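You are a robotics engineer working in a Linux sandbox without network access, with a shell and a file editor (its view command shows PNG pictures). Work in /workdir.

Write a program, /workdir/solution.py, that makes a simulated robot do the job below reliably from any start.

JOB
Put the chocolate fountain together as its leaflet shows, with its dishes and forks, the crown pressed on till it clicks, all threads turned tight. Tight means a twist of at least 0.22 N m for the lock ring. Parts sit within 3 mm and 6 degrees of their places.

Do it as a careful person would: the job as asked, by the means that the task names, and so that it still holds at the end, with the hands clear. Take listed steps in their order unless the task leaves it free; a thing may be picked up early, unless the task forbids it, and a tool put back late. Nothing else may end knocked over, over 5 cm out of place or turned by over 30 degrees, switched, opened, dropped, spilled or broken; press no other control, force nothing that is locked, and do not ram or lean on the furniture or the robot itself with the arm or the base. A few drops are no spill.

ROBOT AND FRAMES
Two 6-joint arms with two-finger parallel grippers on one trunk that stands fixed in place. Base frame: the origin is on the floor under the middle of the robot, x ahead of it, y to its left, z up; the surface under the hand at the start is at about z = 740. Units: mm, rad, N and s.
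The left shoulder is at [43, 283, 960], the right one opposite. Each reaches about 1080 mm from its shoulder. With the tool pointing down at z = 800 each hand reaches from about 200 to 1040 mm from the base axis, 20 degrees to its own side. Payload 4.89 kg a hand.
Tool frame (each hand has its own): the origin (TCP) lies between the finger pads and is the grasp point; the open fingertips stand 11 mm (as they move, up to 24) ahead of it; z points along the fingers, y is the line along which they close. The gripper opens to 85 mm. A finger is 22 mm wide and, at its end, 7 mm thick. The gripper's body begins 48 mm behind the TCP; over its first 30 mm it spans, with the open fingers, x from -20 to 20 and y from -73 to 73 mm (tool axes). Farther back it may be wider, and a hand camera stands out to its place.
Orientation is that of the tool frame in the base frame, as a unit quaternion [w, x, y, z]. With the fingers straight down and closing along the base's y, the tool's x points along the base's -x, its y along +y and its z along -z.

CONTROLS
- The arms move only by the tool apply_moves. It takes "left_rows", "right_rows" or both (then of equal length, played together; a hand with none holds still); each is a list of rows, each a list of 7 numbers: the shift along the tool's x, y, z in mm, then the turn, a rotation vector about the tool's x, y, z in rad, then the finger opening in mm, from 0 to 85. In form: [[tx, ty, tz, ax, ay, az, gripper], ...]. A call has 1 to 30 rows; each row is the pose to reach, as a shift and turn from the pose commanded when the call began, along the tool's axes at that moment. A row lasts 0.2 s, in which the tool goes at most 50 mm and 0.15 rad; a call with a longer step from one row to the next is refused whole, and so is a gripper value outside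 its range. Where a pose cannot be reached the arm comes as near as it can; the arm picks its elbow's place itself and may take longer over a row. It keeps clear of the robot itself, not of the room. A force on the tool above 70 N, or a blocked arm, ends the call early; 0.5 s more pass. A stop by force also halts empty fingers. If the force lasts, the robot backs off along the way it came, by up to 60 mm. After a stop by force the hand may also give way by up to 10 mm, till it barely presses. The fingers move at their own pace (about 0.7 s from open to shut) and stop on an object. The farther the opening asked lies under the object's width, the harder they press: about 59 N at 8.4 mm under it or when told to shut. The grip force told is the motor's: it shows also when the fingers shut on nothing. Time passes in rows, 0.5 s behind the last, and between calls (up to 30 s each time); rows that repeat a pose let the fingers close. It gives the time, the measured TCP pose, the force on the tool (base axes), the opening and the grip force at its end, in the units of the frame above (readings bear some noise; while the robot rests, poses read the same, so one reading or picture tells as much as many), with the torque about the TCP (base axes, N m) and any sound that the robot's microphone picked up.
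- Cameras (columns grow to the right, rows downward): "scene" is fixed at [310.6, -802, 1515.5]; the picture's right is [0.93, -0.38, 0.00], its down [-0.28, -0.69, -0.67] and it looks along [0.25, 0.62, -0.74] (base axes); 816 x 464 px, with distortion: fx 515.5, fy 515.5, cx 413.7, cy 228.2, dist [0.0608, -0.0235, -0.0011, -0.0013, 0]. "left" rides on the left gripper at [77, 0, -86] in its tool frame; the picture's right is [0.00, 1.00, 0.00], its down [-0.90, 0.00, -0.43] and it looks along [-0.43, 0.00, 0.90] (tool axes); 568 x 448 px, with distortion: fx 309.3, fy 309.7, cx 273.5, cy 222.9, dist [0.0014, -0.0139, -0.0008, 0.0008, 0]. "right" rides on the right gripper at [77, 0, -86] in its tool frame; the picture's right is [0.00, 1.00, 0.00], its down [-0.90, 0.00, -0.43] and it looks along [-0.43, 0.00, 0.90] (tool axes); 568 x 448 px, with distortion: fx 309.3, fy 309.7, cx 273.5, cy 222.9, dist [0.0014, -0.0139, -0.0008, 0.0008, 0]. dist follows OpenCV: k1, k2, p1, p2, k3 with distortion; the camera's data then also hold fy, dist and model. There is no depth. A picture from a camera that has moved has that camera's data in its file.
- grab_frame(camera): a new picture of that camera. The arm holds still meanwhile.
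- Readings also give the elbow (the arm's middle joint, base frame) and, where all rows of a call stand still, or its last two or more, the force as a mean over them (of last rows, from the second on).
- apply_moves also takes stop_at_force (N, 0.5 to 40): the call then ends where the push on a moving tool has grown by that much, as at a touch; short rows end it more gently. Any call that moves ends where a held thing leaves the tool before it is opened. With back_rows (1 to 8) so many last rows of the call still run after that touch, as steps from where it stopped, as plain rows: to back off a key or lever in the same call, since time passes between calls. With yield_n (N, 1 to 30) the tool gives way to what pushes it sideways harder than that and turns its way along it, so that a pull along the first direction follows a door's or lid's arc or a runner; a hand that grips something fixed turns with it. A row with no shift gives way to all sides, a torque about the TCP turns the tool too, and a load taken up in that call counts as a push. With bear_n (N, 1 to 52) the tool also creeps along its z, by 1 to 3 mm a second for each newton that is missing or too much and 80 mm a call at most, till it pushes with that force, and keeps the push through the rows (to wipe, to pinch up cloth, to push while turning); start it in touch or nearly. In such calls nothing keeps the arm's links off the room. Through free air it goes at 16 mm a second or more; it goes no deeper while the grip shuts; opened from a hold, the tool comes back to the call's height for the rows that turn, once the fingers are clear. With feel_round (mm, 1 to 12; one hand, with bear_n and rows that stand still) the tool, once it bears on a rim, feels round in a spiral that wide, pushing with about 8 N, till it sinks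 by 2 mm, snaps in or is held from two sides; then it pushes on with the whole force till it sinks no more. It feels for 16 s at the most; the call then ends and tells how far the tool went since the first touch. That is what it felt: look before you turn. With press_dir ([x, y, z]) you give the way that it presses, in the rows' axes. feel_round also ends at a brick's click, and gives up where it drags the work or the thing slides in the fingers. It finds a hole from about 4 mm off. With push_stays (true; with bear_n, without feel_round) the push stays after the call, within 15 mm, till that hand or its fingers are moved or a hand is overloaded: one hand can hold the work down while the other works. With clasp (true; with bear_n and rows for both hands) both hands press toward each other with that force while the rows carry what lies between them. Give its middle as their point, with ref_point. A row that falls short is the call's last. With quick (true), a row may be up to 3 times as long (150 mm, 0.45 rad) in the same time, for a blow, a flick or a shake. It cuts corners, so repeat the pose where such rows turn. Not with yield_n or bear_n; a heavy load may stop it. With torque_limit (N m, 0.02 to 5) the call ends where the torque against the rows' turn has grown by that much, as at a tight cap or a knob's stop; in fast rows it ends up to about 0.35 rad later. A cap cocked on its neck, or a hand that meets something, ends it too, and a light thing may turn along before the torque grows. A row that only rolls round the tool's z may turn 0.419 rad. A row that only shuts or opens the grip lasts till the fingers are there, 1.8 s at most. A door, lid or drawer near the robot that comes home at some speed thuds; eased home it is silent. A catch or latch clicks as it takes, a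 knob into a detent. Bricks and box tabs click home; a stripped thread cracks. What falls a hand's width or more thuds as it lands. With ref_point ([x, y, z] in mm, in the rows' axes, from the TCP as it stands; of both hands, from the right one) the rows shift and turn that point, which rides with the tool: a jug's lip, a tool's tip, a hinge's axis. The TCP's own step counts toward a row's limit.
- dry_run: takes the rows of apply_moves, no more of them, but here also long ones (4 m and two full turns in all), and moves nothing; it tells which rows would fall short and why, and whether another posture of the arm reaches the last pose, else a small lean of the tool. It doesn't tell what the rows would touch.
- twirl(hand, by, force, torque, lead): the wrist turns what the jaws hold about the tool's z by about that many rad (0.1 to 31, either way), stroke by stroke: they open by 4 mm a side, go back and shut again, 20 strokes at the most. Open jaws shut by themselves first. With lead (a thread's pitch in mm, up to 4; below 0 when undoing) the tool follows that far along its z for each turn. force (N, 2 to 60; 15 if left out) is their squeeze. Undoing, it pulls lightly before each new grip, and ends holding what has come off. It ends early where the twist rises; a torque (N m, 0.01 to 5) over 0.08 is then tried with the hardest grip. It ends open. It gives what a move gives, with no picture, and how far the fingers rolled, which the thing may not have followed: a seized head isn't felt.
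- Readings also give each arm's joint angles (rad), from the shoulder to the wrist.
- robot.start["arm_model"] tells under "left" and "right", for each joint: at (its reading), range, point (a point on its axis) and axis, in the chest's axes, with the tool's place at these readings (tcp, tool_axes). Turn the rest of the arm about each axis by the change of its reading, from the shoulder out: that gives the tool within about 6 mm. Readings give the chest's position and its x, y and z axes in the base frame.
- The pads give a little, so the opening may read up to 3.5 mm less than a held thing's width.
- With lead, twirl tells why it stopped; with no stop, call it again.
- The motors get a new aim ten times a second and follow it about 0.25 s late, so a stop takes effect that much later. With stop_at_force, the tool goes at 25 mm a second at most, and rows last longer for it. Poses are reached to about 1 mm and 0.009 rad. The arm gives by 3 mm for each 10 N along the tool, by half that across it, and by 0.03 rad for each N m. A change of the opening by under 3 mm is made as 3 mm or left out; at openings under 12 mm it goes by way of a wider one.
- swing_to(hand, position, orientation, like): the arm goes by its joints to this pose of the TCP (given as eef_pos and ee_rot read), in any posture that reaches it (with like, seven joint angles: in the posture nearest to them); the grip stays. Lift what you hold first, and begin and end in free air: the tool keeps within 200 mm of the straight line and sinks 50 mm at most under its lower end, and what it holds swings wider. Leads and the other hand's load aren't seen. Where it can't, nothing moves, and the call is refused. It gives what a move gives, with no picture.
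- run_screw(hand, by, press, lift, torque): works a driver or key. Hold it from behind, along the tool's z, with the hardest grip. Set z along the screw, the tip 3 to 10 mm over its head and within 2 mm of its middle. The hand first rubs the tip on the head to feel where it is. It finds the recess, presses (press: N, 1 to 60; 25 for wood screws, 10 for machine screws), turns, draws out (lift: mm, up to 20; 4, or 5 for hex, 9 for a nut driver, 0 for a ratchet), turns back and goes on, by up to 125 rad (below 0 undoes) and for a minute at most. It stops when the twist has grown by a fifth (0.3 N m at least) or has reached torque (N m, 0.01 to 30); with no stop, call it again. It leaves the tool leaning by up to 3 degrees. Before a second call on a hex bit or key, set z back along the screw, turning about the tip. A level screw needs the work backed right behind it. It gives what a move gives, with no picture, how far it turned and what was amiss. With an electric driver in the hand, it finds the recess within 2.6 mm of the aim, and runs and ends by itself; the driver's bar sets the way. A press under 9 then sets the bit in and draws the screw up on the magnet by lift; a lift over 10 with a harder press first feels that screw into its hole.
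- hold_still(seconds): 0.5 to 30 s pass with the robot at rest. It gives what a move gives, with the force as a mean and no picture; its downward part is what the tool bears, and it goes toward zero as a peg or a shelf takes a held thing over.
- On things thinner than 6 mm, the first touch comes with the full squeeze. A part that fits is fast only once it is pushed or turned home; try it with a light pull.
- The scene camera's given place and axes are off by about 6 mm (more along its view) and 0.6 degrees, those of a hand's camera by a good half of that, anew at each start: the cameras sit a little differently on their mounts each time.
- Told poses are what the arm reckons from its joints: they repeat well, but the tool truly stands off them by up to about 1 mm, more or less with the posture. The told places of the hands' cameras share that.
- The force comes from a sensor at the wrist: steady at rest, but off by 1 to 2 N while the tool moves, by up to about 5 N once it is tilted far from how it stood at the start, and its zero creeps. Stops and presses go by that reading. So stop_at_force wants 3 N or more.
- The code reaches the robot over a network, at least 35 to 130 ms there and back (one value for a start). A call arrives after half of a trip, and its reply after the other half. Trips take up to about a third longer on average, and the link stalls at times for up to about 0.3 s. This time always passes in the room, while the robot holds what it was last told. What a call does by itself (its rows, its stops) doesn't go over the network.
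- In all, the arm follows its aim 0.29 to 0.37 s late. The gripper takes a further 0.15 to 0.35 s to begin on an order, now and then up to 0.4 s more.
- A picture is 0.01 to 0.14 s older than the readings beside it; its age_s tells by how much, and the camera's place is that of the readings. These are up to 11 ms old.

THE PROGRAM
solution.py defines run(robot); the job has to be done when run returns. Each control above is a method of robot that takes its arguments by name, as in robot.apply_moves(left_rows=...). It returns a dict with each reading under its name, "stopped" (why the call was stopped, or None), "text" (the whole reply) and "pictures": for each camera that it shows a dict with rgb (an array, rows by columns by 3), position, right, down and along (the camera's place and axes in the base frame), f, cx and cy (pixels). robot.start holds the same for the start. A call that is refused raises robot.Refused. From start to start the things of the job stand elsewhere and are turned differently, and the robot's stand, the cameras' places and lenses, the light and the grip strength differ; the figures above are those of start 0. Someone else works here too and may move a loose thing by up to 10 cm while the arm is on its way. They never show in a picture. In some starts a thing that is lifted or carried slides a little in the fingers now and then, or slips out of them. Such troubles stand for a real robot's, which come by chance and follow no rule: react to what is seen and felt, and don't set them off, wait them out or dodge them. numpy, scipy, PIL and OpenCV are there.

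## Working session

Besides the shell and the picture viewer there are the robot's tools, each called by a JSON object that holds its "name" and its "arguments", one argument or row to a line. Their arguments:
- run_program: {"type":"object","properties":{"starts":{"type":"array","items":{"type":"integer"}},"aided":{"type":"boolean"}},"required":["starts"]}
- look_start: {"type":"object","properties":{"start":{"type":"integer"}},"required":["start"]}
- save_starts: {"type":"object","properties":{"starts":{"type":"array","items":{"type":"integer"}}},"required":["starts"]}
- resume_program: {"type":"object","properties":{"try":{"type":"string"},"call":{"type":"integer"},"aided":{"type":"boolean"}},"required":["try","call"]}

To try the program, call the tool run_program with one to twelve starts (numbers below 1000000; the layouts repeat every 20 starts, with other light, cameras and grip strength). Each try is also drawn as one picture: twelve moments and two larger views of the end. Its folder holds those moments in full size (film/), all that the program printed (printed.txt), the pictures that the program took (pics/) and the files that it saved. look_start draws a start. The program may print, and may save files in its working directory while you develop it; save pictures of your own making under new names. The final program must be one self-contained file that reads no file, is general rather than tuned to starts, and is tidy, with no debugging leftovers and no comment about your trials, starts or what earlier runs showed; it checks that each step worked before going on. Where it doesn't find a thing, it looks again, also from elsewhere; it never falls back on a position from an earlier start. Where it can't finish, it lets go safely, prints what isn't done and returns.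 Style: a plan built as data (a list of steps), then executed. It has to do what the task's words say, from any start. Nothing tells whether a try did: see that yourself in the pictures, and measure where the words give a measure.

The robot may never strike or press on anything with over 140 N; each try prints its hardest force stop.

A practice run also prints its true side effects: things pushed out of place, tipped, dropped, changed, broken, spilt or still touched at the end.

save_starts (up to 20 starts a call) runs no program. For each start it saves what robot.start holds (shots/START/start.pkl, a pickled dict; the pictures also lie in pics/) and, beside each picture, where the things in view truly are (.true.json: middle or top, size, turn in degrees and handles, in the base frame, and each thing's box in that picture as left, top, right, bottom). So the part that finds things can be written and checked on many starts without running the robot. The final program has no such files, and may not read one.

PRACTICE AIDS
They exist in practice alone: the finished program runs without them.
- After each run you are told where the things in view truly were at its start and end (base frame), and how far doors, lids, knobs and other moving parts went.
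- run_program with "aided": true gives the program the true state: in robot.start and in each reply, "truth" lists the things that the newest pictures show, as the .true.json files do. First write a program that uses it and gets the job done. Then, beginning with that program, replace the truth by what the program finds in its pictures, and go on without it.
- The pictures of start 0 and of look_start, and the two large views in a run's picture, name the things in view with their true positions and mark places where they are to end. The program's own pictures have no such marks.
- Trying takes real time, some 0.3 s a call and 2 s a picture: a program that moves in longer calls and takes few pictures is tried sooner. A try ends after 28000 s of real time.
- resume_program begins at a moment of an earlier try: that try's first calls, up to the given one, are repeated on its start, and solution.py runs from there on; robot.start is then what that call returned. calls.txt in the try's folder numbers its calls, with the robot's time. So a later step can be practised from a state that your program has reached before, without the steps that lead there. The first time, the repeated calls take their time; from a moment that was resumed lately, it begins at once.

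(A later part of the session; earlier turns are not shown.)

```bash
cd /workdir; sed -n '/done: fork 2/,/done: fork 4/p' runs/029_start357/notes.txt | grep -v review | head -44 | cut -c1-170;  sed -n '/done: crown pressed/,/done: fork 4/p' runs/029_start353/notes.txt | grep -E "load|fountain" | head -14 | cut -c1-170; sed -n '/done: fork 2/,$p' runs/029_start351/notes.txt | grep -v review | tail -32 | cut -c1-220
```

```text
done: fork 2 into its holder
    choice 0.35 right [ 497.4 -221.2  746.3] [-1.6 -0.8 -0. ]
    sight fork 0.37 [ 1.  -1.2 -0. ] [(0.37, array([ 1. , -1.2,  0. ]))] | err [ 0.4 -0.4  0.3] tilt 90 90.0 #70
    sight fork 0.36 [-0.3 -0.2 -0. ] [(0.35, array([-0.3, -0.2,  0. ]))] | err [ 0.1 -0.6  0.3] tilt 90 90.0 #71
    grip 12.2 12.6 [0.8 0.3 0.5]
    load [0.52, 0.5, 0.45, 0.51, 0.5] moved [ 0.  -0.6  1.4] [ 0.1 -0.  -0.1] | err [ 0.6  0.1 -0.2] tilt 0 0.2 #72
    BIAS 5.5
    fountain 0.61 0.12 [0.  0.2 0. ] 0.2
    load [0.52, 0.5, 0.52, 0.45, 0.45] moved [-0.1  0.1  0.2] [-0.1 -0.   0.1] | err [0.5 0.2 0.4] tilt 0 0.2 #73
    BIAS 5.5
    fountain 0.58 0.14 [-0.   0.1  0. ] -0.1
    said t=596 [500.4 -96.6 938.1] w 12.2 F [1.2, 0.9, 1.2] ['stopped in row 6 (right hand): the force on the tool changed by as much as was asked; ']
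    down [ 0.5 -0.6 55.9] 0
    said t=599 [502.8 -95.8 938.1] w 12.2 F [1.5, 1.3, 1.0] ['stopped in row 4 (right hand): the force on the tool changed by as much as was asked; ']
    grope [ 2.9  0.7 -0. ] 56.0
    said t=601 [496.9 -97.1 938. ] w 12.2 F [1.4, 1.0, 1.1] ['stopped in row 3 (right hand): the force on the tool changed by as much as was asked; ']
    grope [-2.9 -0.7  0. ] 55.9
    said t=603 [505.5 -94.8 938. ] w 12.2 F [0.8, 1.1, 0.9] ['stopped in row 4 (right hand): the force on the tool changed by as much as was asked; ']
    grope [ 5.3  1.4 -0. ] 55.9
    said t=606 [494.4 -97.8 938. ] w 12.2 F [1.3, 1.3, 1.3] ['stopped in row 3 (right hand): the force on the tool changed by as much as was asked; ']
    grope [-5.3 -1.4  0. ] 55.9
    down [-0.6  0.7 55.8] [-5.3 -1.4  0. ]
    load [0.54, 0.52, 0.46, 0.52, 0.37] moved [ 0.5 -0.3 -1. ] [ 0.2 -0.  -0.2] | err [1.  0.2 0. ] tilt 2 0.2 #74
    BIAS 5.5
    fountain 0.58 0.15 [ 0.2 -0.   0. ] -0.1
    load [0.54, 0.52, 0.45, 0.52, 0.44] moved [ 0.1  0.1 -0.1] [-0. -0.  0.] | err [1.3 0.1 0. ] tilt 2 0.2 #75
    BIAS 5.5
    fountain 0.56 0.14 [0.1 0.1 0. ] 0.0
    said t=615 [501.  -96.7 937.6] w 12.2 F [1.9, 1.4, 1.7] ['stopped in row 6 (right hand): the force on the tool changed by as much as was asked; ']
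    down [-0.  -0.1 55.9] 0
    said t=617 [503.9 -95.  937.6] w 12.2 F [1.9, 1.2, 1.1] ['stopped in row 4 (right hand): the force on the tool changed by as much as was asked; ']
    grope [ 2.9  0.8 -0. ] 55.9
    said t=619 [499.  -97.3 937.5] w 12.2 F [1.6, 1.4, 2.0] ['stopped in row 4 (right hand): the force on the tool changed by as much as was asked; ']
    grope [-2.9 -0.8  0. ] 55.8
    said t=622 [506.4 -95.6 937.6] w 12.2 F [1.8, 1.5, 1.4] ['stopped in row 4 (right hand): the force on the tool changed by as much as was asked; ']
    grope [ 5.3  1.4 -0. ] 55.9
    said t=624 [496.  -97.6 937.5] w 12.2 F [2.2, 1.2, 1.5] ['stopped in row 4 (right hand): the force on the tool changed by as much as was asked; ']
    grope [-5.3 -1.4  0. ] 55.8
    down [ 0.1  0.6 55.8] [-5.3 -1.4  0. ]
  the fork does not go onto its seat
    put down 0.05 [ 602.6 -296.1  772.3] [-1.3 -0.8 -0. ] 1.57
    said t=637 [ 602.5 -296.1  766.3] w 12.2 F [-1.1, -1.4, -0.4] ['stopped in row 15 (right hand): the force on the tool changed by as much as was asked; ']
    found fork 0.39 [ 590.4 -251.9  746.3] 1.57 | err [ 0.4 -0.9  0.3] tilt 90 90.0
    choice 0.31 right [ 590.4 -251.9  746.3] [-1.3 -0.8 -0. ]
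    load [0.6, 0.59, 0.53, 0.54, 0.47] moved [0.5 0.  1.3] [-0.1 -0.   0.1] | err [-0.2  0.3 -0. ] tilt 0 0.1 #66
    fountain 0.66 0.12 [ 0.1  0.3 -0. ] 0.1
    load [0.62, 0.6, 0.55, 0.6, 0.58] moved [-0.1  0.1  0.1] [-0. -0.  0.] | err [0.2 0.3 0.1] tilt 0 0.1 #67
    fountain 0.63 0.14 [ 0.3  0.  -0. ] 0.1
    load [0.59, 0.57, 0.51, 0.57, 0.45] moved [ 0.9 -0.4 -0.9] [ 0.1  0.  -0.1] | err [ 0.6  0.9 -1. ] tilt 3 0.2 #68
    fountain 0.6 0.14 [ 0.3  0.1 -0. ] 0.1
    load [0.6, 0.58, 0.53, 0.54, 0.46] moved [ 0.1 -0.2 -0.1] [ 0.1 -0.  -0.1] | err [ 0.7  0.1 -1.3] tilt 3 0.4 #69
    fountain 0.65 0.13 [-0.7 -0.3 -0. ] -0.1
    load [0.65, 0.63, 0.57, 0.57, 0.49] moved [ 0.3 -0.1  1.5] [-0.  0.  0.] | err [ 0.5  0.3 -0.5] tilt 0 0.3 #74
    fountain 0.62 0.14 [-0.2 -0.  -0. ] -0.2
    load [0.65, 0.63, 0.57, 0.64, 0.56] moved [-0.1 -0.1  0.1] [ 0.1  0.  -0.1] | err [ 0.6 -0.2 -0.1] tilt 0 0.1 #75
    fountain 0.62 0.15 [ 0.2  0.  -0. ] 0.2
    load [0.66, 0.64, 0.58, 0.64, 0.51] moved [ 0.6 -0.4 -0.9] [ 0.2  0.  -0.2] | err [ 0.8  0.2 -1. ] tilt 3 0.2 #76
    fountain 0.62 0.16 [0.2 0.2 0. ] 0.0
    sight fork 0.37 [-0.   0.6 -0. ] [(0.37, array([-0. ,  0.6,  0. ]))] | err [0.5 0.3 0.3] tilt 90 90.0 #90
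    grip 12.6 12.6 [-0.1 -0.2 -0.6]
    load [0.43, 0.41, 0.3, 0.41, 0.29] moved [0.3 0.5 1.1] [ 0.  0. -0.] | err [-0.1  0.7 -0.5] tilt 1 0.2 #91
    BIAS 5.5
    fountain 0.29 0.37 [-2.2 -0.5 -0. ] -0.3
    load [0.41, 0.39, 0.39, 0.29, 0.4] moved [-0.1 -0.1  0.1] [ 0.1  0.  -0.1] | err [ 0.1  1.2 -0.5] tilt 1 0.3 #92
    BIAS 5.5
    fountain 0.41 0.41 [ 1.1  0.1 -0. ] -0.1
    said t=742 [ 481.7 -179.9  938.4] w 12.6 F [2.2, -3.1, 1.0] ['stopped in row 6 (right hand): the force on the tool changed by as much as was asked; ']
    down [ 0.   0.4 55.9] 0
    said t=744 [ 484.3 -181.5  938.1] w 12.6 F [2.2, -2.5, 1.6] ['stopped in row 4 (right hand): the force on the tool changed by as much as was asked; ']
    grope [ 2.9 -0.8  0. ] 55.6
    said t=746 [ 479.2 -180.1  937.8] w 12.6 F [1.7, -3.5, 0.5] ['stopped in row 4 (right hand): the force on the tool changed by as much as was asked; ']
    grope [-2.9  0.8 -0. ] 55.3
    said t=748 [ 486.7 -182.4  937.9] w 12.6 F [1.9, -3.4, 0.9] ['stopped in row 4 (right hand): the force on the tool changed by as much as was asked; ']
    grope [ 5.3 -1.4  0. ] 55.4
    said t=754 [ 476.3 -179.   882.2] w 12.6 F [2.0, -3.4, 0.4] ['stopped in row 17 (right hand): the force on the tool changed by as much as was asked; ']
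    grope [-5.3  1.4 -0. ] -0.3
    down [-0.1 -0.1 -0.3] [-5.3  1.4 -0. ]
    check fork [0.17, 0.2] [0.1 1.  1.6] 0.5 | err [16.9 -2.1  1.6] tilt 2 0.5 #93
done: fork 3 into its holder
    found fork 0.29 [ 415.3 -184.7  746.3] 1.57 | err [-0.7  0.3  0.3] tilt 90 90.0
    choice 1.56 left [ 415.3 -184.7  746.3] [ 3.1 -0.8 -0. ]
    sight fork 0.37 [ 1.1 -1.5 -0. ] [(0.37, array([ 1.1, -1.5,  0. ]))] | err [ 0.4 -1.2  0.3] tilt 90 90.0 #96
    sight fork 0.4 [ 0.1 -0.1 -0. ] [(0.4, array([ 0.1, -0.1,  0. ]))] | err [ 0.5 -1.4  0.3] tilt 90 90.0 #97
    grip 12.6 12.6 [ 0.1 -0.1  0. ]
  the arm fell short of its goal
    put down 0.27 [689.1 190.7 766.2] [ 1.  -0.8 -0. ] 1.57
    way 19.7 32
    put down 0.27 [689.1 190.7 766.2] [ 1.  -0.8 -0. ] 1.57
    way 19.7 32
Stopped: row 1 steps farther than a row can; nothing moved. Not done: fork 4 into its holder; all looked over
```

```bash
cd /workdir; ls; wc -l src/*.py; cat build.py; cat src/e_job.py
```

```text
build.py
dev.py
devtail.py
dimfit.py
dims.py
droptail.py
ed.py
forktail.py
geo.py
lib0.py
lib1.py
mont.py
pics
py
rep.py
runs
shots
solution.py
src
start0
tmp
  303 src/a_geometry.py
  103 src/b_shapes.py
  417 src/c_vision.py
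  344 src/d_arm.py
  683 src/e_job.py
 1850 total
import glob,sys
s=''.join(open(f).read() for f in sorted(glob.glob('/workdir/src/*.py')))
if 'final' in sys.argv: s=''.join(l for l in s.splitlines(True) if not l.rstrip().endswith('#dev'))
else: s+=open('/workdir/devtail.py').read()
if 'drop' in sys.argv: s+=open('/workdir/droptail.py').read()
open('/workdir/solution.py','w').write(s); compile(s,'solution.py','exec'); print(len(s.splitlines()),'lines')
# ---------------------------------------------------------------- the job

SEEN = 0.2  # the merit from which a thing counts as seen
SURE = 0.28  # the same for a thing that may have fallen, and lie in any way
HARD = 7  # the cost from which a pose is not used
FLAT = [8, 8, 0, 0, 0, 0.06]  # how a thing that stands on the table may be off
NUDGED = [2, 2, 0, 0, 0, 0.015]  # how the fountain may be off since it was last sighted


@dataclass(frozen=True)
class Seat:
    """Where a part belongs."""
    part: Part
    foot: tuple  # in the frame of the fountain's base
    entry: float  # from how far above that it has to come straight down
    proud: float = 0.0  # how much higher it may stay till it is turned or pressed home


class Job:
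    """The robot, what it knows of the table, and what it can do there."""

    def __init__(self, robot):
        self.robot = robot
        self.arms = [Arm(robot, 'left'), Arm(robot, 'right')]
        self.base, self.leaflets, self.clutter = None, [], Cloud(np.zeros((0, 3)), 0)
        self.loose, self.fitted, self.begun = [], {}, []
        self.corners = np.array([[250.0, -700], [1200, 600]])  # of the part of the table that is searched
        self.surveyed = False
        self.trail = np.array([600.0, 0, TABLE])  # where a part was last sought

    # ------------------------------------------------------------ getting about

    @property
    def floor(self):
        """The hands stay high till it is known what stands on the table."""
        return Plane(UP, TABLE if self.surveyed else TABLE + 170)

    @property
    def fountain(self):
        return [self.base, *self.fitted.values()] if self.base else []

    @property
    def things(self):
        return self.fountain + self.leaflets + self.loose

    @property
    def clicked(self):
        return any(arm.clicked for arm in self.arms)

    def obstacles(self, arm):
        other = self.arms[arm is self.arms[0]]
        parked = Cloud(other.balls([other.home], 85)[0][0], 50)
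        return [self.floor, Plane([-1, 0, 0], -self.corners[1, 0]), self.clutter, parked, *self.things]

    def place_of(self, seat):
        return self.base.pose.outer(seat.foot)

    def travel(self, arm, goal):
        for other in self.arms:
            if other is not arm:
                self.park(other, other.home)
        for _ in range(3):
            arm.play(find_way(arm, goal, self.obstacles(arm)))
            if length(arm.tool.p - goal.p) < 3:
                return
        raise Setback('the arm fell short of its goal')

    def park(self, arm, goal):
        if length(arm.aim.p - goal.p) > 10:
            arm.spread()
            arm.play(find_way(arm, goal, [self.floor, self.clutter, *self.things]))

    def look_at(self, point, distance, earlier=()):
        """A picture of a point from a free side, well apart from the earlier views."""
        choices = []
        for arm in self.arms:
            tools, costs = [], []
            for yaw, pitch in itertools.product(circle(12), (-0.2, 0.1, 0.4)):
                sight = attitude(yaw, pitch) @ [-0.43, 0, 0.9]
                eye = point - sight * distance
                hidden = not unhidden(point[None] - sight * 30, eye, lambda p: distance_to(self.things, p))[0]
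                tools.append(Pose(eye - attitude(yaw, pitch) @ [77, 0, -86], attitude(yaw, pitch)))
                costs.append(length(tools[-1].p - arm.aim.p) / 600 + 5 * hidden
                             + sum(4 * np.exp(-length(eye - view.camera.p) / 120) for view in earlier))
            costs = costs + strain(arm, tools, 0, 85, [Plane(UP, TABLE + 150), *self.obstacles(arm)])
            choices.append((costs.min(), arm, tools[costs.argmin()]))
        cost, arm, tool = min(choices, key=lambda choice: choice[0])
        if not np.isfinite(cost):
            raise Setback('there is no free place to look from')
        arm.spread()
        self.travel(arm, tool)
        return arm.look()

    def look_round(self, point, distance, earlier=(), count=2):
        views = []
        for _ in range(count):
            views.append(self.look_at(point, distance, [*earlier, *views]))
        return views

    # ------------------------------------------------------------ finding things

    def sweep(self, arm, again=0):
        """Pictures of the arm's half of the table from high above; from other places each time again."""
        outer, inner = (290, 20) if arm.side == 'left' else (-430, -130)
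        views = []
        for x, y, pitch in ((450, outer, 0), (700, outer, 0.15), (700, inner, 0.15), (450, inner, 0)):
            yaw = (0, -0.6, 0.6)[again % 3]
            arm.spread()
            self.travel(arm, Pose([x - 30 * again, y + 130 * yaw, 1080], attitude(yaw, pitch + 0.05 * again)))
            views.append(arm.look())
        return views

    def find_base(self, views):
        rests = [Pose(R=turn(UP * yaw)) for yaw in circle(90)]
        found = search(BASE, rests, views, (330, -420), (980, 420), step=6, count=4)
        note('base', [round(f[0], 2) for f in found])  #dev
        return found[0][1] if found and found[0][0] > SEEN else None

    def find_leaflets(self, views):
        rests = [Pose(R=turn(UP * yaw)) for yaw in np.arange(-0.35, 0.36, 0.035)]
        self.leaflets = []
        for score, thing in search(LEAFLET, rests, views, (600, -600), (1200, 1000), step=8):
            if score > SEEN and all(length(thing.pose.p - other.pose.p) > 380 for other in self.leaflets):
                self.leaflets.append(thing)
            note('leaflet', round(score, 2), thing.pose.p, thing in self.leaflets)  #dev

    def missing(self, part):
        return part.count - sum(thing.shape is part for thing in self.things)

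    @property
    def lacking(self):
        return [part for part in PARTS if self.missing(part)]

    def find_parts(self, parts, views, corners, enough, any_way=True, perched=False):
        """Adds the missing parts that the pictures show with enough merit to the map; gives doubtful ones."""
        found, added, corners = [], [], np.clip(corners, *self.corners)
        for part in filter(self.missing, parts):
            rests = part.rests(part.tilts if any_way else part.tilts[:1])
            flat = search(part, rests, views, *corners, self.things, count=4 + 3 * self.missing(part))
            found += flat
            if perched and sum(score > SURE for score, _ in flat) < self.missing(part):
                found += search_perched(part, views, *corners, self.things)
        found.sort(key=lambda entry: -entry[0])

        def wanted(thing):
            return (self.missing(thing.shape) and thing.middle[0] < self.corners[1, 0] - 20
                    and not any(overlap(thing, other) for other in added))

        for score, thing in found:
            if score > enough and wanted(thing):
                added.append(thing)
                self.loose.append(thing)
                note('found', thing.shape.name, round(score, 2), thing.middle, round(thing.pose.lean, 2), check=thing)  #dev
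        return [thing for score, thing in found if score > SEEN / 2 and wanted(thing)]

    def inspect(self, doubtful, perched=False):
        """Looks closely at things that may be missing parts."""
        for thing in doubtful:
            if self.missing(thing.shape):
                note('inspect', thing.shape.name, thing.middle, round(thing.pose.lean, 2))  #dev
                views = self.look_round(thing.middle, 260, count=3)
                patch = around(thing.middle, thing.shape.reach + 30)
                self.find_parts([thing.shape], views, patch, SEEN, perched=perched)

    def calibrate(self, arm, views):
        """Fits the arm's camera mount, and the base with it, to pictures of the base from all round."""
        for back, yaw, pitch in ((150, 0, 0.5), (0, 0, 0), (0, 1.9, 0), (0, -1.9, 0)):
            self.travel(arm, Pose(self.base.pose.p + [-back, 0, 210], attitude(yaw, pitch)))
            views.append(arm.look())
        fit([self.base], views, FLAT, reaches=(10, 8, 6, 4, 3, 2, 1.5, 1.5), calibrate=True)
        note('calibrated', match(self.base, views), self.base.pose.p, arm.mount.pose.p)  #dev
        if match(self.base, views[-4:])[0] < 0.4:
            self.base, arm.mount.pose = None, Pose()
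            raise Setback('the base is not where it was seen')

    def survey(self, attempt):
        """Finds the base, calibrates both cameras on it, and finds everything else."""
        views = []
        for arm in self.arms:
            own = self.sweep(arm, attempt)
            self.base = self.base or self.find_base(own)
            if not self.base:
                raise Setback('the base is not in sight')
            self.find_leaflets(views + own)
            self.calibrate(arm, own)
            views += own
        self.find_leaflets(views)
        self.corners[:, 0] = find_front(views), min((t.pose.p[0] for t in self.leaflets), default=970) + 195
        doubtful = self.find_parts(PARTS, views, self.corners, SEEN, any_way=False)
        self.clutter = find_clutter(views, self.things, *self.corners)
        self.inspect(doubtful[:4])
        self.comb(PARTS)
        self.surveyed = True

    def review(self, views, place, reach):
        """Strikes from the map the loose things round a place that the pictures show to be gone; gives them."""
        gone = []
        for thing in [thing for thing in self.loose if length((thing.middle - place)[:2]) < reach]:
            covers, probe = [other for other in self.things if other is not thing], Thing(thing.shape, thing.pose)
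            fit([probe], views, [2, 2, 0, 0, 0, 0.03], covers=covers)
            quality, coverage = match(probe, views, covers)
            note('review', thing.shape.name, round(quality, 2), round(coverage, 2), probe.middle - thing.middle) if quality < 0.3 and coverage > 0.5 else None  #dev
            if coverage > 0.5 and quality < SEEN:
                self.loose.remove(thing)
                gone.append(thing)
        return gone

    def hunt(self, place):
        """Brings the map up to date round a place, and seeks the missing parts there."""
        views, self.trail = [], np.r_[place[:2], TABLE + 20]
        for again in (False, True):
            if not again or self.lacking:
                views += self.look_round(self.trail, 380, views)
                self.review(views, place, 220)
                doubtful = self.find_parts(PARTS, views, around(place, 240), SURE, perched=again)
                self.inspect(doubtful[:3] if again else doubtful[:1], perched=again)

    def comb(self, parts):
        """Seeks these parts patch by patch all over the table, if they are missing."""
        (near, right), (far, left) = self.corners
        places = lattice(np.linspace(near + 110, far - 150, 3), np.linspace(right + 130, left - 130, 5), [TABLE + 20])
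        for place in sorted(places.reshape(-1, 3), key=lambda place: length(place - self.trail)):
            if any(map(self.missing, parts)):
                self.inspect(self.find_parts(parts, self.look_round(place, 380), around(place, 180), SURE)[:1])
        for part in filter(self.missing, parts):
            raise Impasse(f'the {part.name} is nowhere to be seen')

    def sight(self, thing, view):
        """Fits a loose thing to a close picture, and makes sure that it is still where it was."""
        self.loose.remove(thing)
        part, mark = thing.shape, thing.pose.outer(thing.shape.mark[1])
        guesses = [Thing(part, thing.pose @ Pose(R=turn(UP * spin))) for spin in circle(1 if part.round else 8)]
        for guess in guesses:
            settle(guess, [view], self.things, (5, 4, 3, 2, 1.5, 1.5))
        score, best = max(((merit(guess, [view], self.things), guess) for guess in guesses), key=lambda e: e[0])
        rests = part.rests([min(part.tilts, key=lambda tilt: abs(tilt - thing.pose.lean))])
        rivals = search(part, list(rests), [view], *around(mark, 30), self.things, step=2, count=3)
        note('sight', part.name, round(score, 2), best.middle - thing.middle, [(round(s, 2), t.middle - thing.middle) for s, t in rivals[:1]], show=(view, [best]), check=best)  #dev
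        if rivals and rivals[0][0] > score + 0.04:
            score, best = rivals[0]
        ends = np.outer([0, part.height], UP)
        if score < 0.6 * SEEN or length(best.pose.outer(ends) - thing.pose.outer(ends)).max() > 7:
            raise Setback(f'the {part.name} is not where it was', mark)
        thing.pose = best.pose
        self.loose.append(thing)

    def shift_fountain(self, motion):
        for thing in self.fountain:
            thing.pose = motion @ thing.pose

    def sight_fountain(self, view, covers=(), swivel=0.0):
        """Fits the fountain, which may have turned by swivel, to a picture. If it is gone, it is sought."""
        before, covers = self.base.pose, [*covers, *self.fountain]
        turns = [Pose(before.p, turn(UP * yaw)) @ Pose(-before.p) for yaw in np.arange(-swivel, swivel + 0.001, 0.015)]
        self.shift_fountain(likeliest(turns, self.base, view, covers)[0])
        fit(self.fountain, [view], NUDGED, covers=covers)
        quality, coverage = match(self.base, [view], covers)
        note('fountain', round(quality, 2), round(coverage, 2), self.base.pose.p - before.p, round(np.degrees(turn_vector(self.base.pose.R @ before.R.T)[2]), 1))  #dev
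        if quality < 0.25 and coverage > 0.1:
            base = self.find_base(self.look_round(before.outer(UP * 230), 260, count=3))
            if not base:
                raise Setback('the base is not in sight')
            self.shift_fountain(base.pose @ self.base.pose.inverse())
            raise Setback('the fountain is not where it was')

    def sight_load(self, arm, view):
        """Fits the held part to a picture, as it may have slid or swung in the fingers.

        A fork is seen edge on, so that its swing doesn't show; one that has moved far is taken anew.
        """
        part, start = arm.held.shape, view.tool @ arm.held.pose
        pads, doubt = view.tool @ Pose([0, 0, 12]), 0.003
        swings = [0] if part is FORK else np.arange(-0.36, 0.37, 0.03)
        slides = [pads @ Pose([x, 0, z], turn([0, swing, 0])) @ pads.inverse()
                  for x, z, swing in itertools.product(range(-12, 13, 2), range(-8, 17, 2), swings)]
< truncated lines 310-393 >
... 3, 1.5) + 2 * crowding(room[-1], 15) - first / 100
                if cost < best[0] and tools[-1].p[0] > self.corners[0, 0] + 100:
                    cost += strain(arm, tools, 0, 0, others).max() + strain(arm, tools[:1], 90, 0, [*others, thing])[0]
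                    best = min(best, (cost, (arm, tools[0], tools[-1])), key=lambda entry: entry[0])
        if best[1]:
            arm, start, end = best[1]
            note('shove', round(best[0], 2), arm.side, start.p, end.p)  #dev
            arm.opening = 0.0
            self.travel(arm, start + UP * 90)
            arm.retreat = start + UP * 90
            if not arm.creep(start, 6):
                arm.retreat = None
                arm.creep(end, 8)
            arm.back_out(arm.aim + UP * 90)
            raise Setback(f'the {things[0].shape.name} had to be pushed into the open', end.p)

    def take(self, seat):
        """Picks up a part for the seat, or at least so that it can be set down better; gives the arm."""
        part = seat.part
        if not any(thing.shape is part for thing in self.loose):
            self.comb([part])
        things = [thing for thing in self.loose if thing.shape is part]
        choice = (self.choose(things, lambda *hold: self.onto_seat(*hold, seat)) or self.choose(things, self.onto_table)
                  or self.shove(things) or self.choose(things, self.onto_table, 2 * HARD))
        if not choice:
            raise Impasse(f'there is no way to take the {part.name}')
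        arm, thing, way, index = choice

        def grasp():
            return list(grips(thing))[way][1][index]

        rise = UP * self.headroom(thing, grasp())
        arm.opening = self.gape(clamped(thing, grasp()))
        self.travel(arm, grasp() + rise)
        view = arm.look()
        self.sight(thing, view)
        for other in self.review([view], thing.middle, 160):
            raise Setback(f'the {other.shape.name} is not where it was', thing.middle)
        arm.glide(grasp() + rise - UP * 12)
        arm.retreat = grasp() + rise
        if arm.creep(grasp(), 6) and arm.tool.p[2] - grasp().p[2] > 3:
            raise Setback(f'the hand met something on its way down to the {part.name}', thing.middle)
        self.sight(thing, arm.look())
        width = span(clamped(thing, arm.tool))
        arm.set_fingers(width - 9)
        note('grip', arm.width, round(width, 1), arm.tool.p - grasp().p)  #dev
        for each in self.arms:
            each.clicked = False
        if not -min(3.5, width / 2) < arm.width - width < 4:
            raise Setback(f'the fingers did not get hold of the {part.name}', thing.middle)
        self.loose.remove(thing)
        arm.held = clamped(thing, arm.tool)
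        arm.back_out(arm.aim + rise)
        return arm

    def lower(self, arm, seat):
        """Aims the held part at its seat and lets it down; tells whether it got there."""
        def tool(height):
            return carrying(arm.aim, arm.held, self.place_of(seat) + UP * height)

        def seated(aside=0):
            off = (arm.tool @ arm.held.pose).p - self.place_of(seat) - aside
            note('down', off, aside)  #dev
            return length(off[:2]) < 5 and -3.5 < off[2] < seat.proud + 3

        for _ in range(3):
            view = arm.look()
            self.sight_fountain(view, [self.sight_load(arm, view)])
            goal = tool(seat.entry + 10)
            off = length((goal.p - arm.aim.p)[:2]) + 60 * length(turn_vector(goal.R @ arm.aim.R.T))
            arm.glide(goal if off < 3 else tool(seat.entry + 20), step=10)
            if off < 3:
                break
        arm.retreat = tool(seat.entry + 25)
        if not arm.creep(tool(-6)) or seated():
            return seated()
        if seat.part is FORK:
            return seated(self.grope(arm, tool(0)))
        arm.bear_down(10, feel_round=4)
        arm.creep(arm.aim + UP * (tool(-6).p[2] - arm.aim.p[2]))
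        return seated()

    @staticmethod
    def grope(arm, home):
        """Feels for the hole of a fork that has stuck above the pose home; gives how far aside it was found.

        The tip is tried along the line of sight, where the pictures tell least; the ferrule all round.
        """
        def height():
            return arm.tool.p[2] - home.p[2]

        def try_at(aside):
            arm.glide(home + aside + UP * (height() + 4))
            arm.creep(home + aside - UP * 6, 6)
            note('grope', aside, round(height(), 1))  #dev
            return aside

        found = np.zeros(3)
        for step in (3, -3, 5.5, -5.5):
            if height() > 45:
                found = try_at(np.cross(home.R[:, 1], UP) * step)
        for angle in circle(4):
            if 3 < height() < 20:
                try_at(found + turn(UP * angle) @ [1.5, 0, 0])
        arm.retreat += found
        return found

    def let_go(self, arm):
        """Opens the fingers and gives the thing that they held, where it is now."""
        load, arm.held = arm.held, None
        thing = Thing(load.shape, arm.tool @ load.pose)
        arm.set_fingers(max(self.gape(load), arm.width + 12))
        return thing

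    def check(self, seat, views, proud=0.0):
        """Whether the pictures show the part on its seat, or no more than proud above it.

        The part is sought where the fingers left it and where it belongs, as it may have settled.
        """
        thing, place = self.fitted[seat], self.place_of(seat)
        covers = [other for other in self.fountain if other is not thing]
        height = np.clip(thing.pose.p[2] - place[2], 0, proud)
        found = []
        for pose in (thing.pose, Pose(place + UP * height, righting(thing.pose.axis) @ thing.pose.R)):
            guess = Thing(seat.part, pose)
            fit([guess], views, [1.5, 1.5, 1.5, 0.015, 0.015, 0 if seat.part.round else 0.3], covers=covers)
            found.append((match(guess, views, covers)[0], guess.pose))
        quality, pose = max(found, key=lambda entry: entry[0])
        if quality > SEEN:
            thing.pose = pose
        off = pose.p - place
        note('check', seat.part.name, [round(f[0], 2) for f in found], off, round(np.degrees(pose.lean), 1), show=(views[-1], [thing, *covers]), check=thing)  #dev
        return quality > SEEN and length(off[:2]) < 4 and -4 < off[2] < proud + 3.5 and pose.lean < 0.1

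    def confirm(self, seat, views, proud=0.0):
        """Makes sure that a part is on its seat, with further pictures if these leave a doubt."""
        if not self.check(seat, views, proud):
            views = self.look_round(self.fitted[seat].middle, 260)
            fit(self.fountain, views, NUDGED)
            if not self.check(seat, views, proud):
                del self.fitted[seat]
                raise Setback(f'the {seat.part.name} is not on its seat', self.place_of(seat))

    def assemble(self, attempt, seat):
        """Sets a part on its seat, and before it any that has been knocked off its own."""
        if seat not in self.begun:
            self.begun.append(seat)
        for due in self.begun:
            if due not in self.fitted:
                self.fetch(due)

    def fetch(self, seat):
        """Takes a part from the table and sets it on its seat."""
        arm = self.take(seat)
        cost, tool = self.onto_seat(arm, arm.aim, arm.held, seat)
        if cost > HARD:
            raise Setback(f'the {seat.part.name} has to be set down and taken anew')
        self.travel(arm, tool + UP * (seat.entry + 25))
        for _ in range(2):
            if self.lower(arm, seat):
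                break
            arm.glide(arm.retreat, step=8)
        else:
            raise Setback(f'the {seat.part.name} does not go onto its seat')
        thing = self.fitted[seat] = self.let_go(arm)
        arm.back_out(arm.aim + UP * max(seat.entry + 25, self.headroom(thing, arm.aim)))
        self.confirm(seat, [arm.look()], seat.proud)

    def over(self, point, opening, rise):
        """Brings an arm, fingers down, to rise over the pose that has its fingertips at the point."""
        tools = [Pose(point + UP * fingertip(opening), attitude(yaw)) for yaw in (-0.6, 0, 0.6)]
        costs = [strain(arm, [tool + UP * 20 for tool in tools], rise, opening, self.obstacles(arm))
                 + length(arm.aim.p - point) / 500 for arm in self.arms]
        which, index = np.unravel_index(np.argmin(costs), np.shape(costs))
        arm = self.arms[which]
        arm.opening = opening
        self.travel(arm, tools[index] + UP * rise)
        self.sight_fountain(arm.look())
        return arm

    def tighten(self, attempt, seat, torque):
        """Turns the lock ring down its thread till the twist reaches torque."""
        ring = self.fitted[seat]
        height = UP * (ring.pose.p[2] - self.place_of(seat)[2])
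        arm = self.over(self.place_of(seat) + height + UP * 5, 66.0, 60)
        goal = Pose(self.place_of(seat) + height + UP * (4 + fingertip(RING.width)), arm.aim.R)
        arm.retreat = goal + UP * 60
        arm.glide(goal + UP * 30)
        arm.creep(goal)
        for _ in range(5):
            reply = self.robot.twirl(hand=arm.side, by=25, force=15, torque=torque, lead=2)
            arm.follow(reply, None)
            said(arm, reply, {'twirl': 1})  #dev
            if 'rose to the torque' in reply['text']:
                break
        tight = 'rose to the torque' in reply['text']
        ring.pose = Pose(self.place_of(seat))
        arm.back_out(arm.aim + UP * 60)
        view = arm.look()
        self.sight_fountain(view, swivel=0.75)
        if not (tight and self.check(seat, [view])):
            raise Setback('the lock ring is not tight')

    def press(self, attempt, seat):
        """Presses the crown down by its rim till it clicks."""
        arm = self.over(self.place_of(seat) + UP * CROWN.height, 34.0, 40)
        goal = Pose(self.place_of(seat) + UP * (CROWN.height + fingertip(34)), arm.aim.R)
        arm.retreat = goal + UP * 40
        arm.glide(goal + UP * 15)
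        arm.creep(goal - UP * 3, 5)
        for force in (25, 40, 52):
            if not self.clicked:
                arm.bear_down(force)
        arm.back_out(arm.retreat)
        if not self.clicked:
            raise Setback('the crown has not clicked')

    def look_over(self, attempt):
        """Looks at the fountain from both sides, and sets right what has left its seat."""
        self.assemble(attempt, self.begun[-1])
        views = []
        for side in (-1, 1):
            views.append(self.look_at(self.base.pose.outer([110 * side, 0, 100]), 300, views))
        for seat in self.begun:
            if match(self.fitted[seat], views, self.fountain)[1] > 0.4:
                self.confirm(seat, views)

    def put_down(self, arm):
        """Sets the held part down on the table, and gives the place."""
        cost, goal = self.onto_table(arm, arm.aim, arm.held)
        if not np.isfinite(cost):
            goal = arm.held.source.pose @ arm.held.pose.inverse()
        above = goal + UP * (self.headroom(Thing(arm.held.shape, goal @ arm.held.pose), goal) + 15)
        note('put down', round(cost, 2), goal.p, attitude_angles(goal.R), round((goal @ arm.held.pose).lean, 2))  #dev
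        self.travel(arm, above)
        arm.retreat = above
        arm.creep(goal - UP * 8, 5)
        thing = self.let_go(arm)
        arm.back_out(above)
        return thing.middle

    def free_hands(self):
        """Gets the hands empty and out into the open; gives the place where a part was set down."""
        place = None
        for arm in self.arms:
            if arm.lost_load():
                arm.held = None
            if arm.retreat:
                if not arm.held:
                    arm.set_fingers(max(arm.opening, arm.width + 12))
                arm.back_out(arm.retreat)
            if arm.held:
                place = self.put_down(arm)
        return place

    def recover(self, setback):
        """Frees the hands, and finds out how things stand now."""
        place = self.free_hands()
        place = setback.place if place is None else place
        if self.surveyed and place is not None:
            for seat, thing in list(self.fitted.items())[-1:]:
                if length((place - thing.middle)[:2]) < 150 and seat.part in (AUGER, TOWER):
                    self.confirm(seat, [self.look_at(thing.middle, 260)])
            self.hunt(place)

    def withdraw(self, attempt):
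        """Draws both hands back, to where they overlook the table."""
        self.free_hands()
        for arm in self.arms:
            self.park(arm, Pose([340, 330 * arm.sign, 1180], attitude(-0.7 * arm.sign, 0.25)))


# ---------------------------------------------------------------- the plan

RING_SEAT = Seat(RING, (0, 0, 65), entry=43, proud=9)
CROWN_SEAT = Seat(CROWN, (0, 0, 200.5), entry=12, proud=2.5)

PLAN = [
    ('find the base and the parts', Job.survey),
    *((f'dish {n} into its well', Job.assemble, Seat(DISH, (*well, 16), entry=75))
      for n, well in enumerate(WELLS, 1)),
    ('basin over the boss', Job.assemble, Seat(BASIN, (0, 0, 62), entry=46)),
    ('lock ring onto the boss', Job.assemble, RING_SEAT),
    ('lock ring turned tight', Job.tighten, RING_SEAT, 0.32),
    ('auger onto the drive pin', Job.assemble, Seat(AUGER, (0, 0, 94), entry=14)),
    ('tower over the auger', Job.assemble, Seat(TOWER, (0, 0, 79), entry=129)),
    ('large tier onto the tower', Job.assemble, Seat(LARGE_TIER, (0, 0, 101), entry=110)),
    ('medium tier onto the tower', Job.assemble, Seat(MEDIUM_TIER, (0, 0, 133), entry=78)),
    ('small tier onto the tower', Job.assemble, Seat(SMALL_TIER, (0, 0, 163), entry=48)),
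    ('crown onto the tower', Job.assemble, CROWN_SEAT),
    ('crown pressed till it clicks', Job.press, CROWN_SEAT),
    *((f'fork {n} into its holder', Job.assemble, Seat(FORK, (*hole, 28), entry=56))
      for n, hole in enumerate(HOLES, 1)),
    ('all looked over', Job.look_over),
    ('hands clear', Job.withdraw),
]


def carry_out(job, action, arguments=(), attempts=10):
    """Does one step, trying again after setbacks; gives the reason if it can't be done."""
    trouble = None
    for attempt in range(attempts):
        try:
            if trouble and action is not Job.withdraw:
                job.recover(trouble)
            action(job, attempt, *arguments)
            return None
        except Setback as setback:
            print(f'  {setback}')
            trouble = setback
        except (Impasse, job.robot.Refused) as reason:
            return reason
    return trouble


def run(robot):
    job = Job(robot)
    watch(job)  #dev
    for index, (name, action, *arguments) in enumerate(PLAN):
        reason = carry_out(job, action, arguments)
        if reason:
            carry_out(job, Job.withdraw)
            print(f'Stopped: {reason}. Not done: ' + '; '.join(step[0] for step in PLAN[index:-1]))
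            return
        print(f'done: {name}')
```

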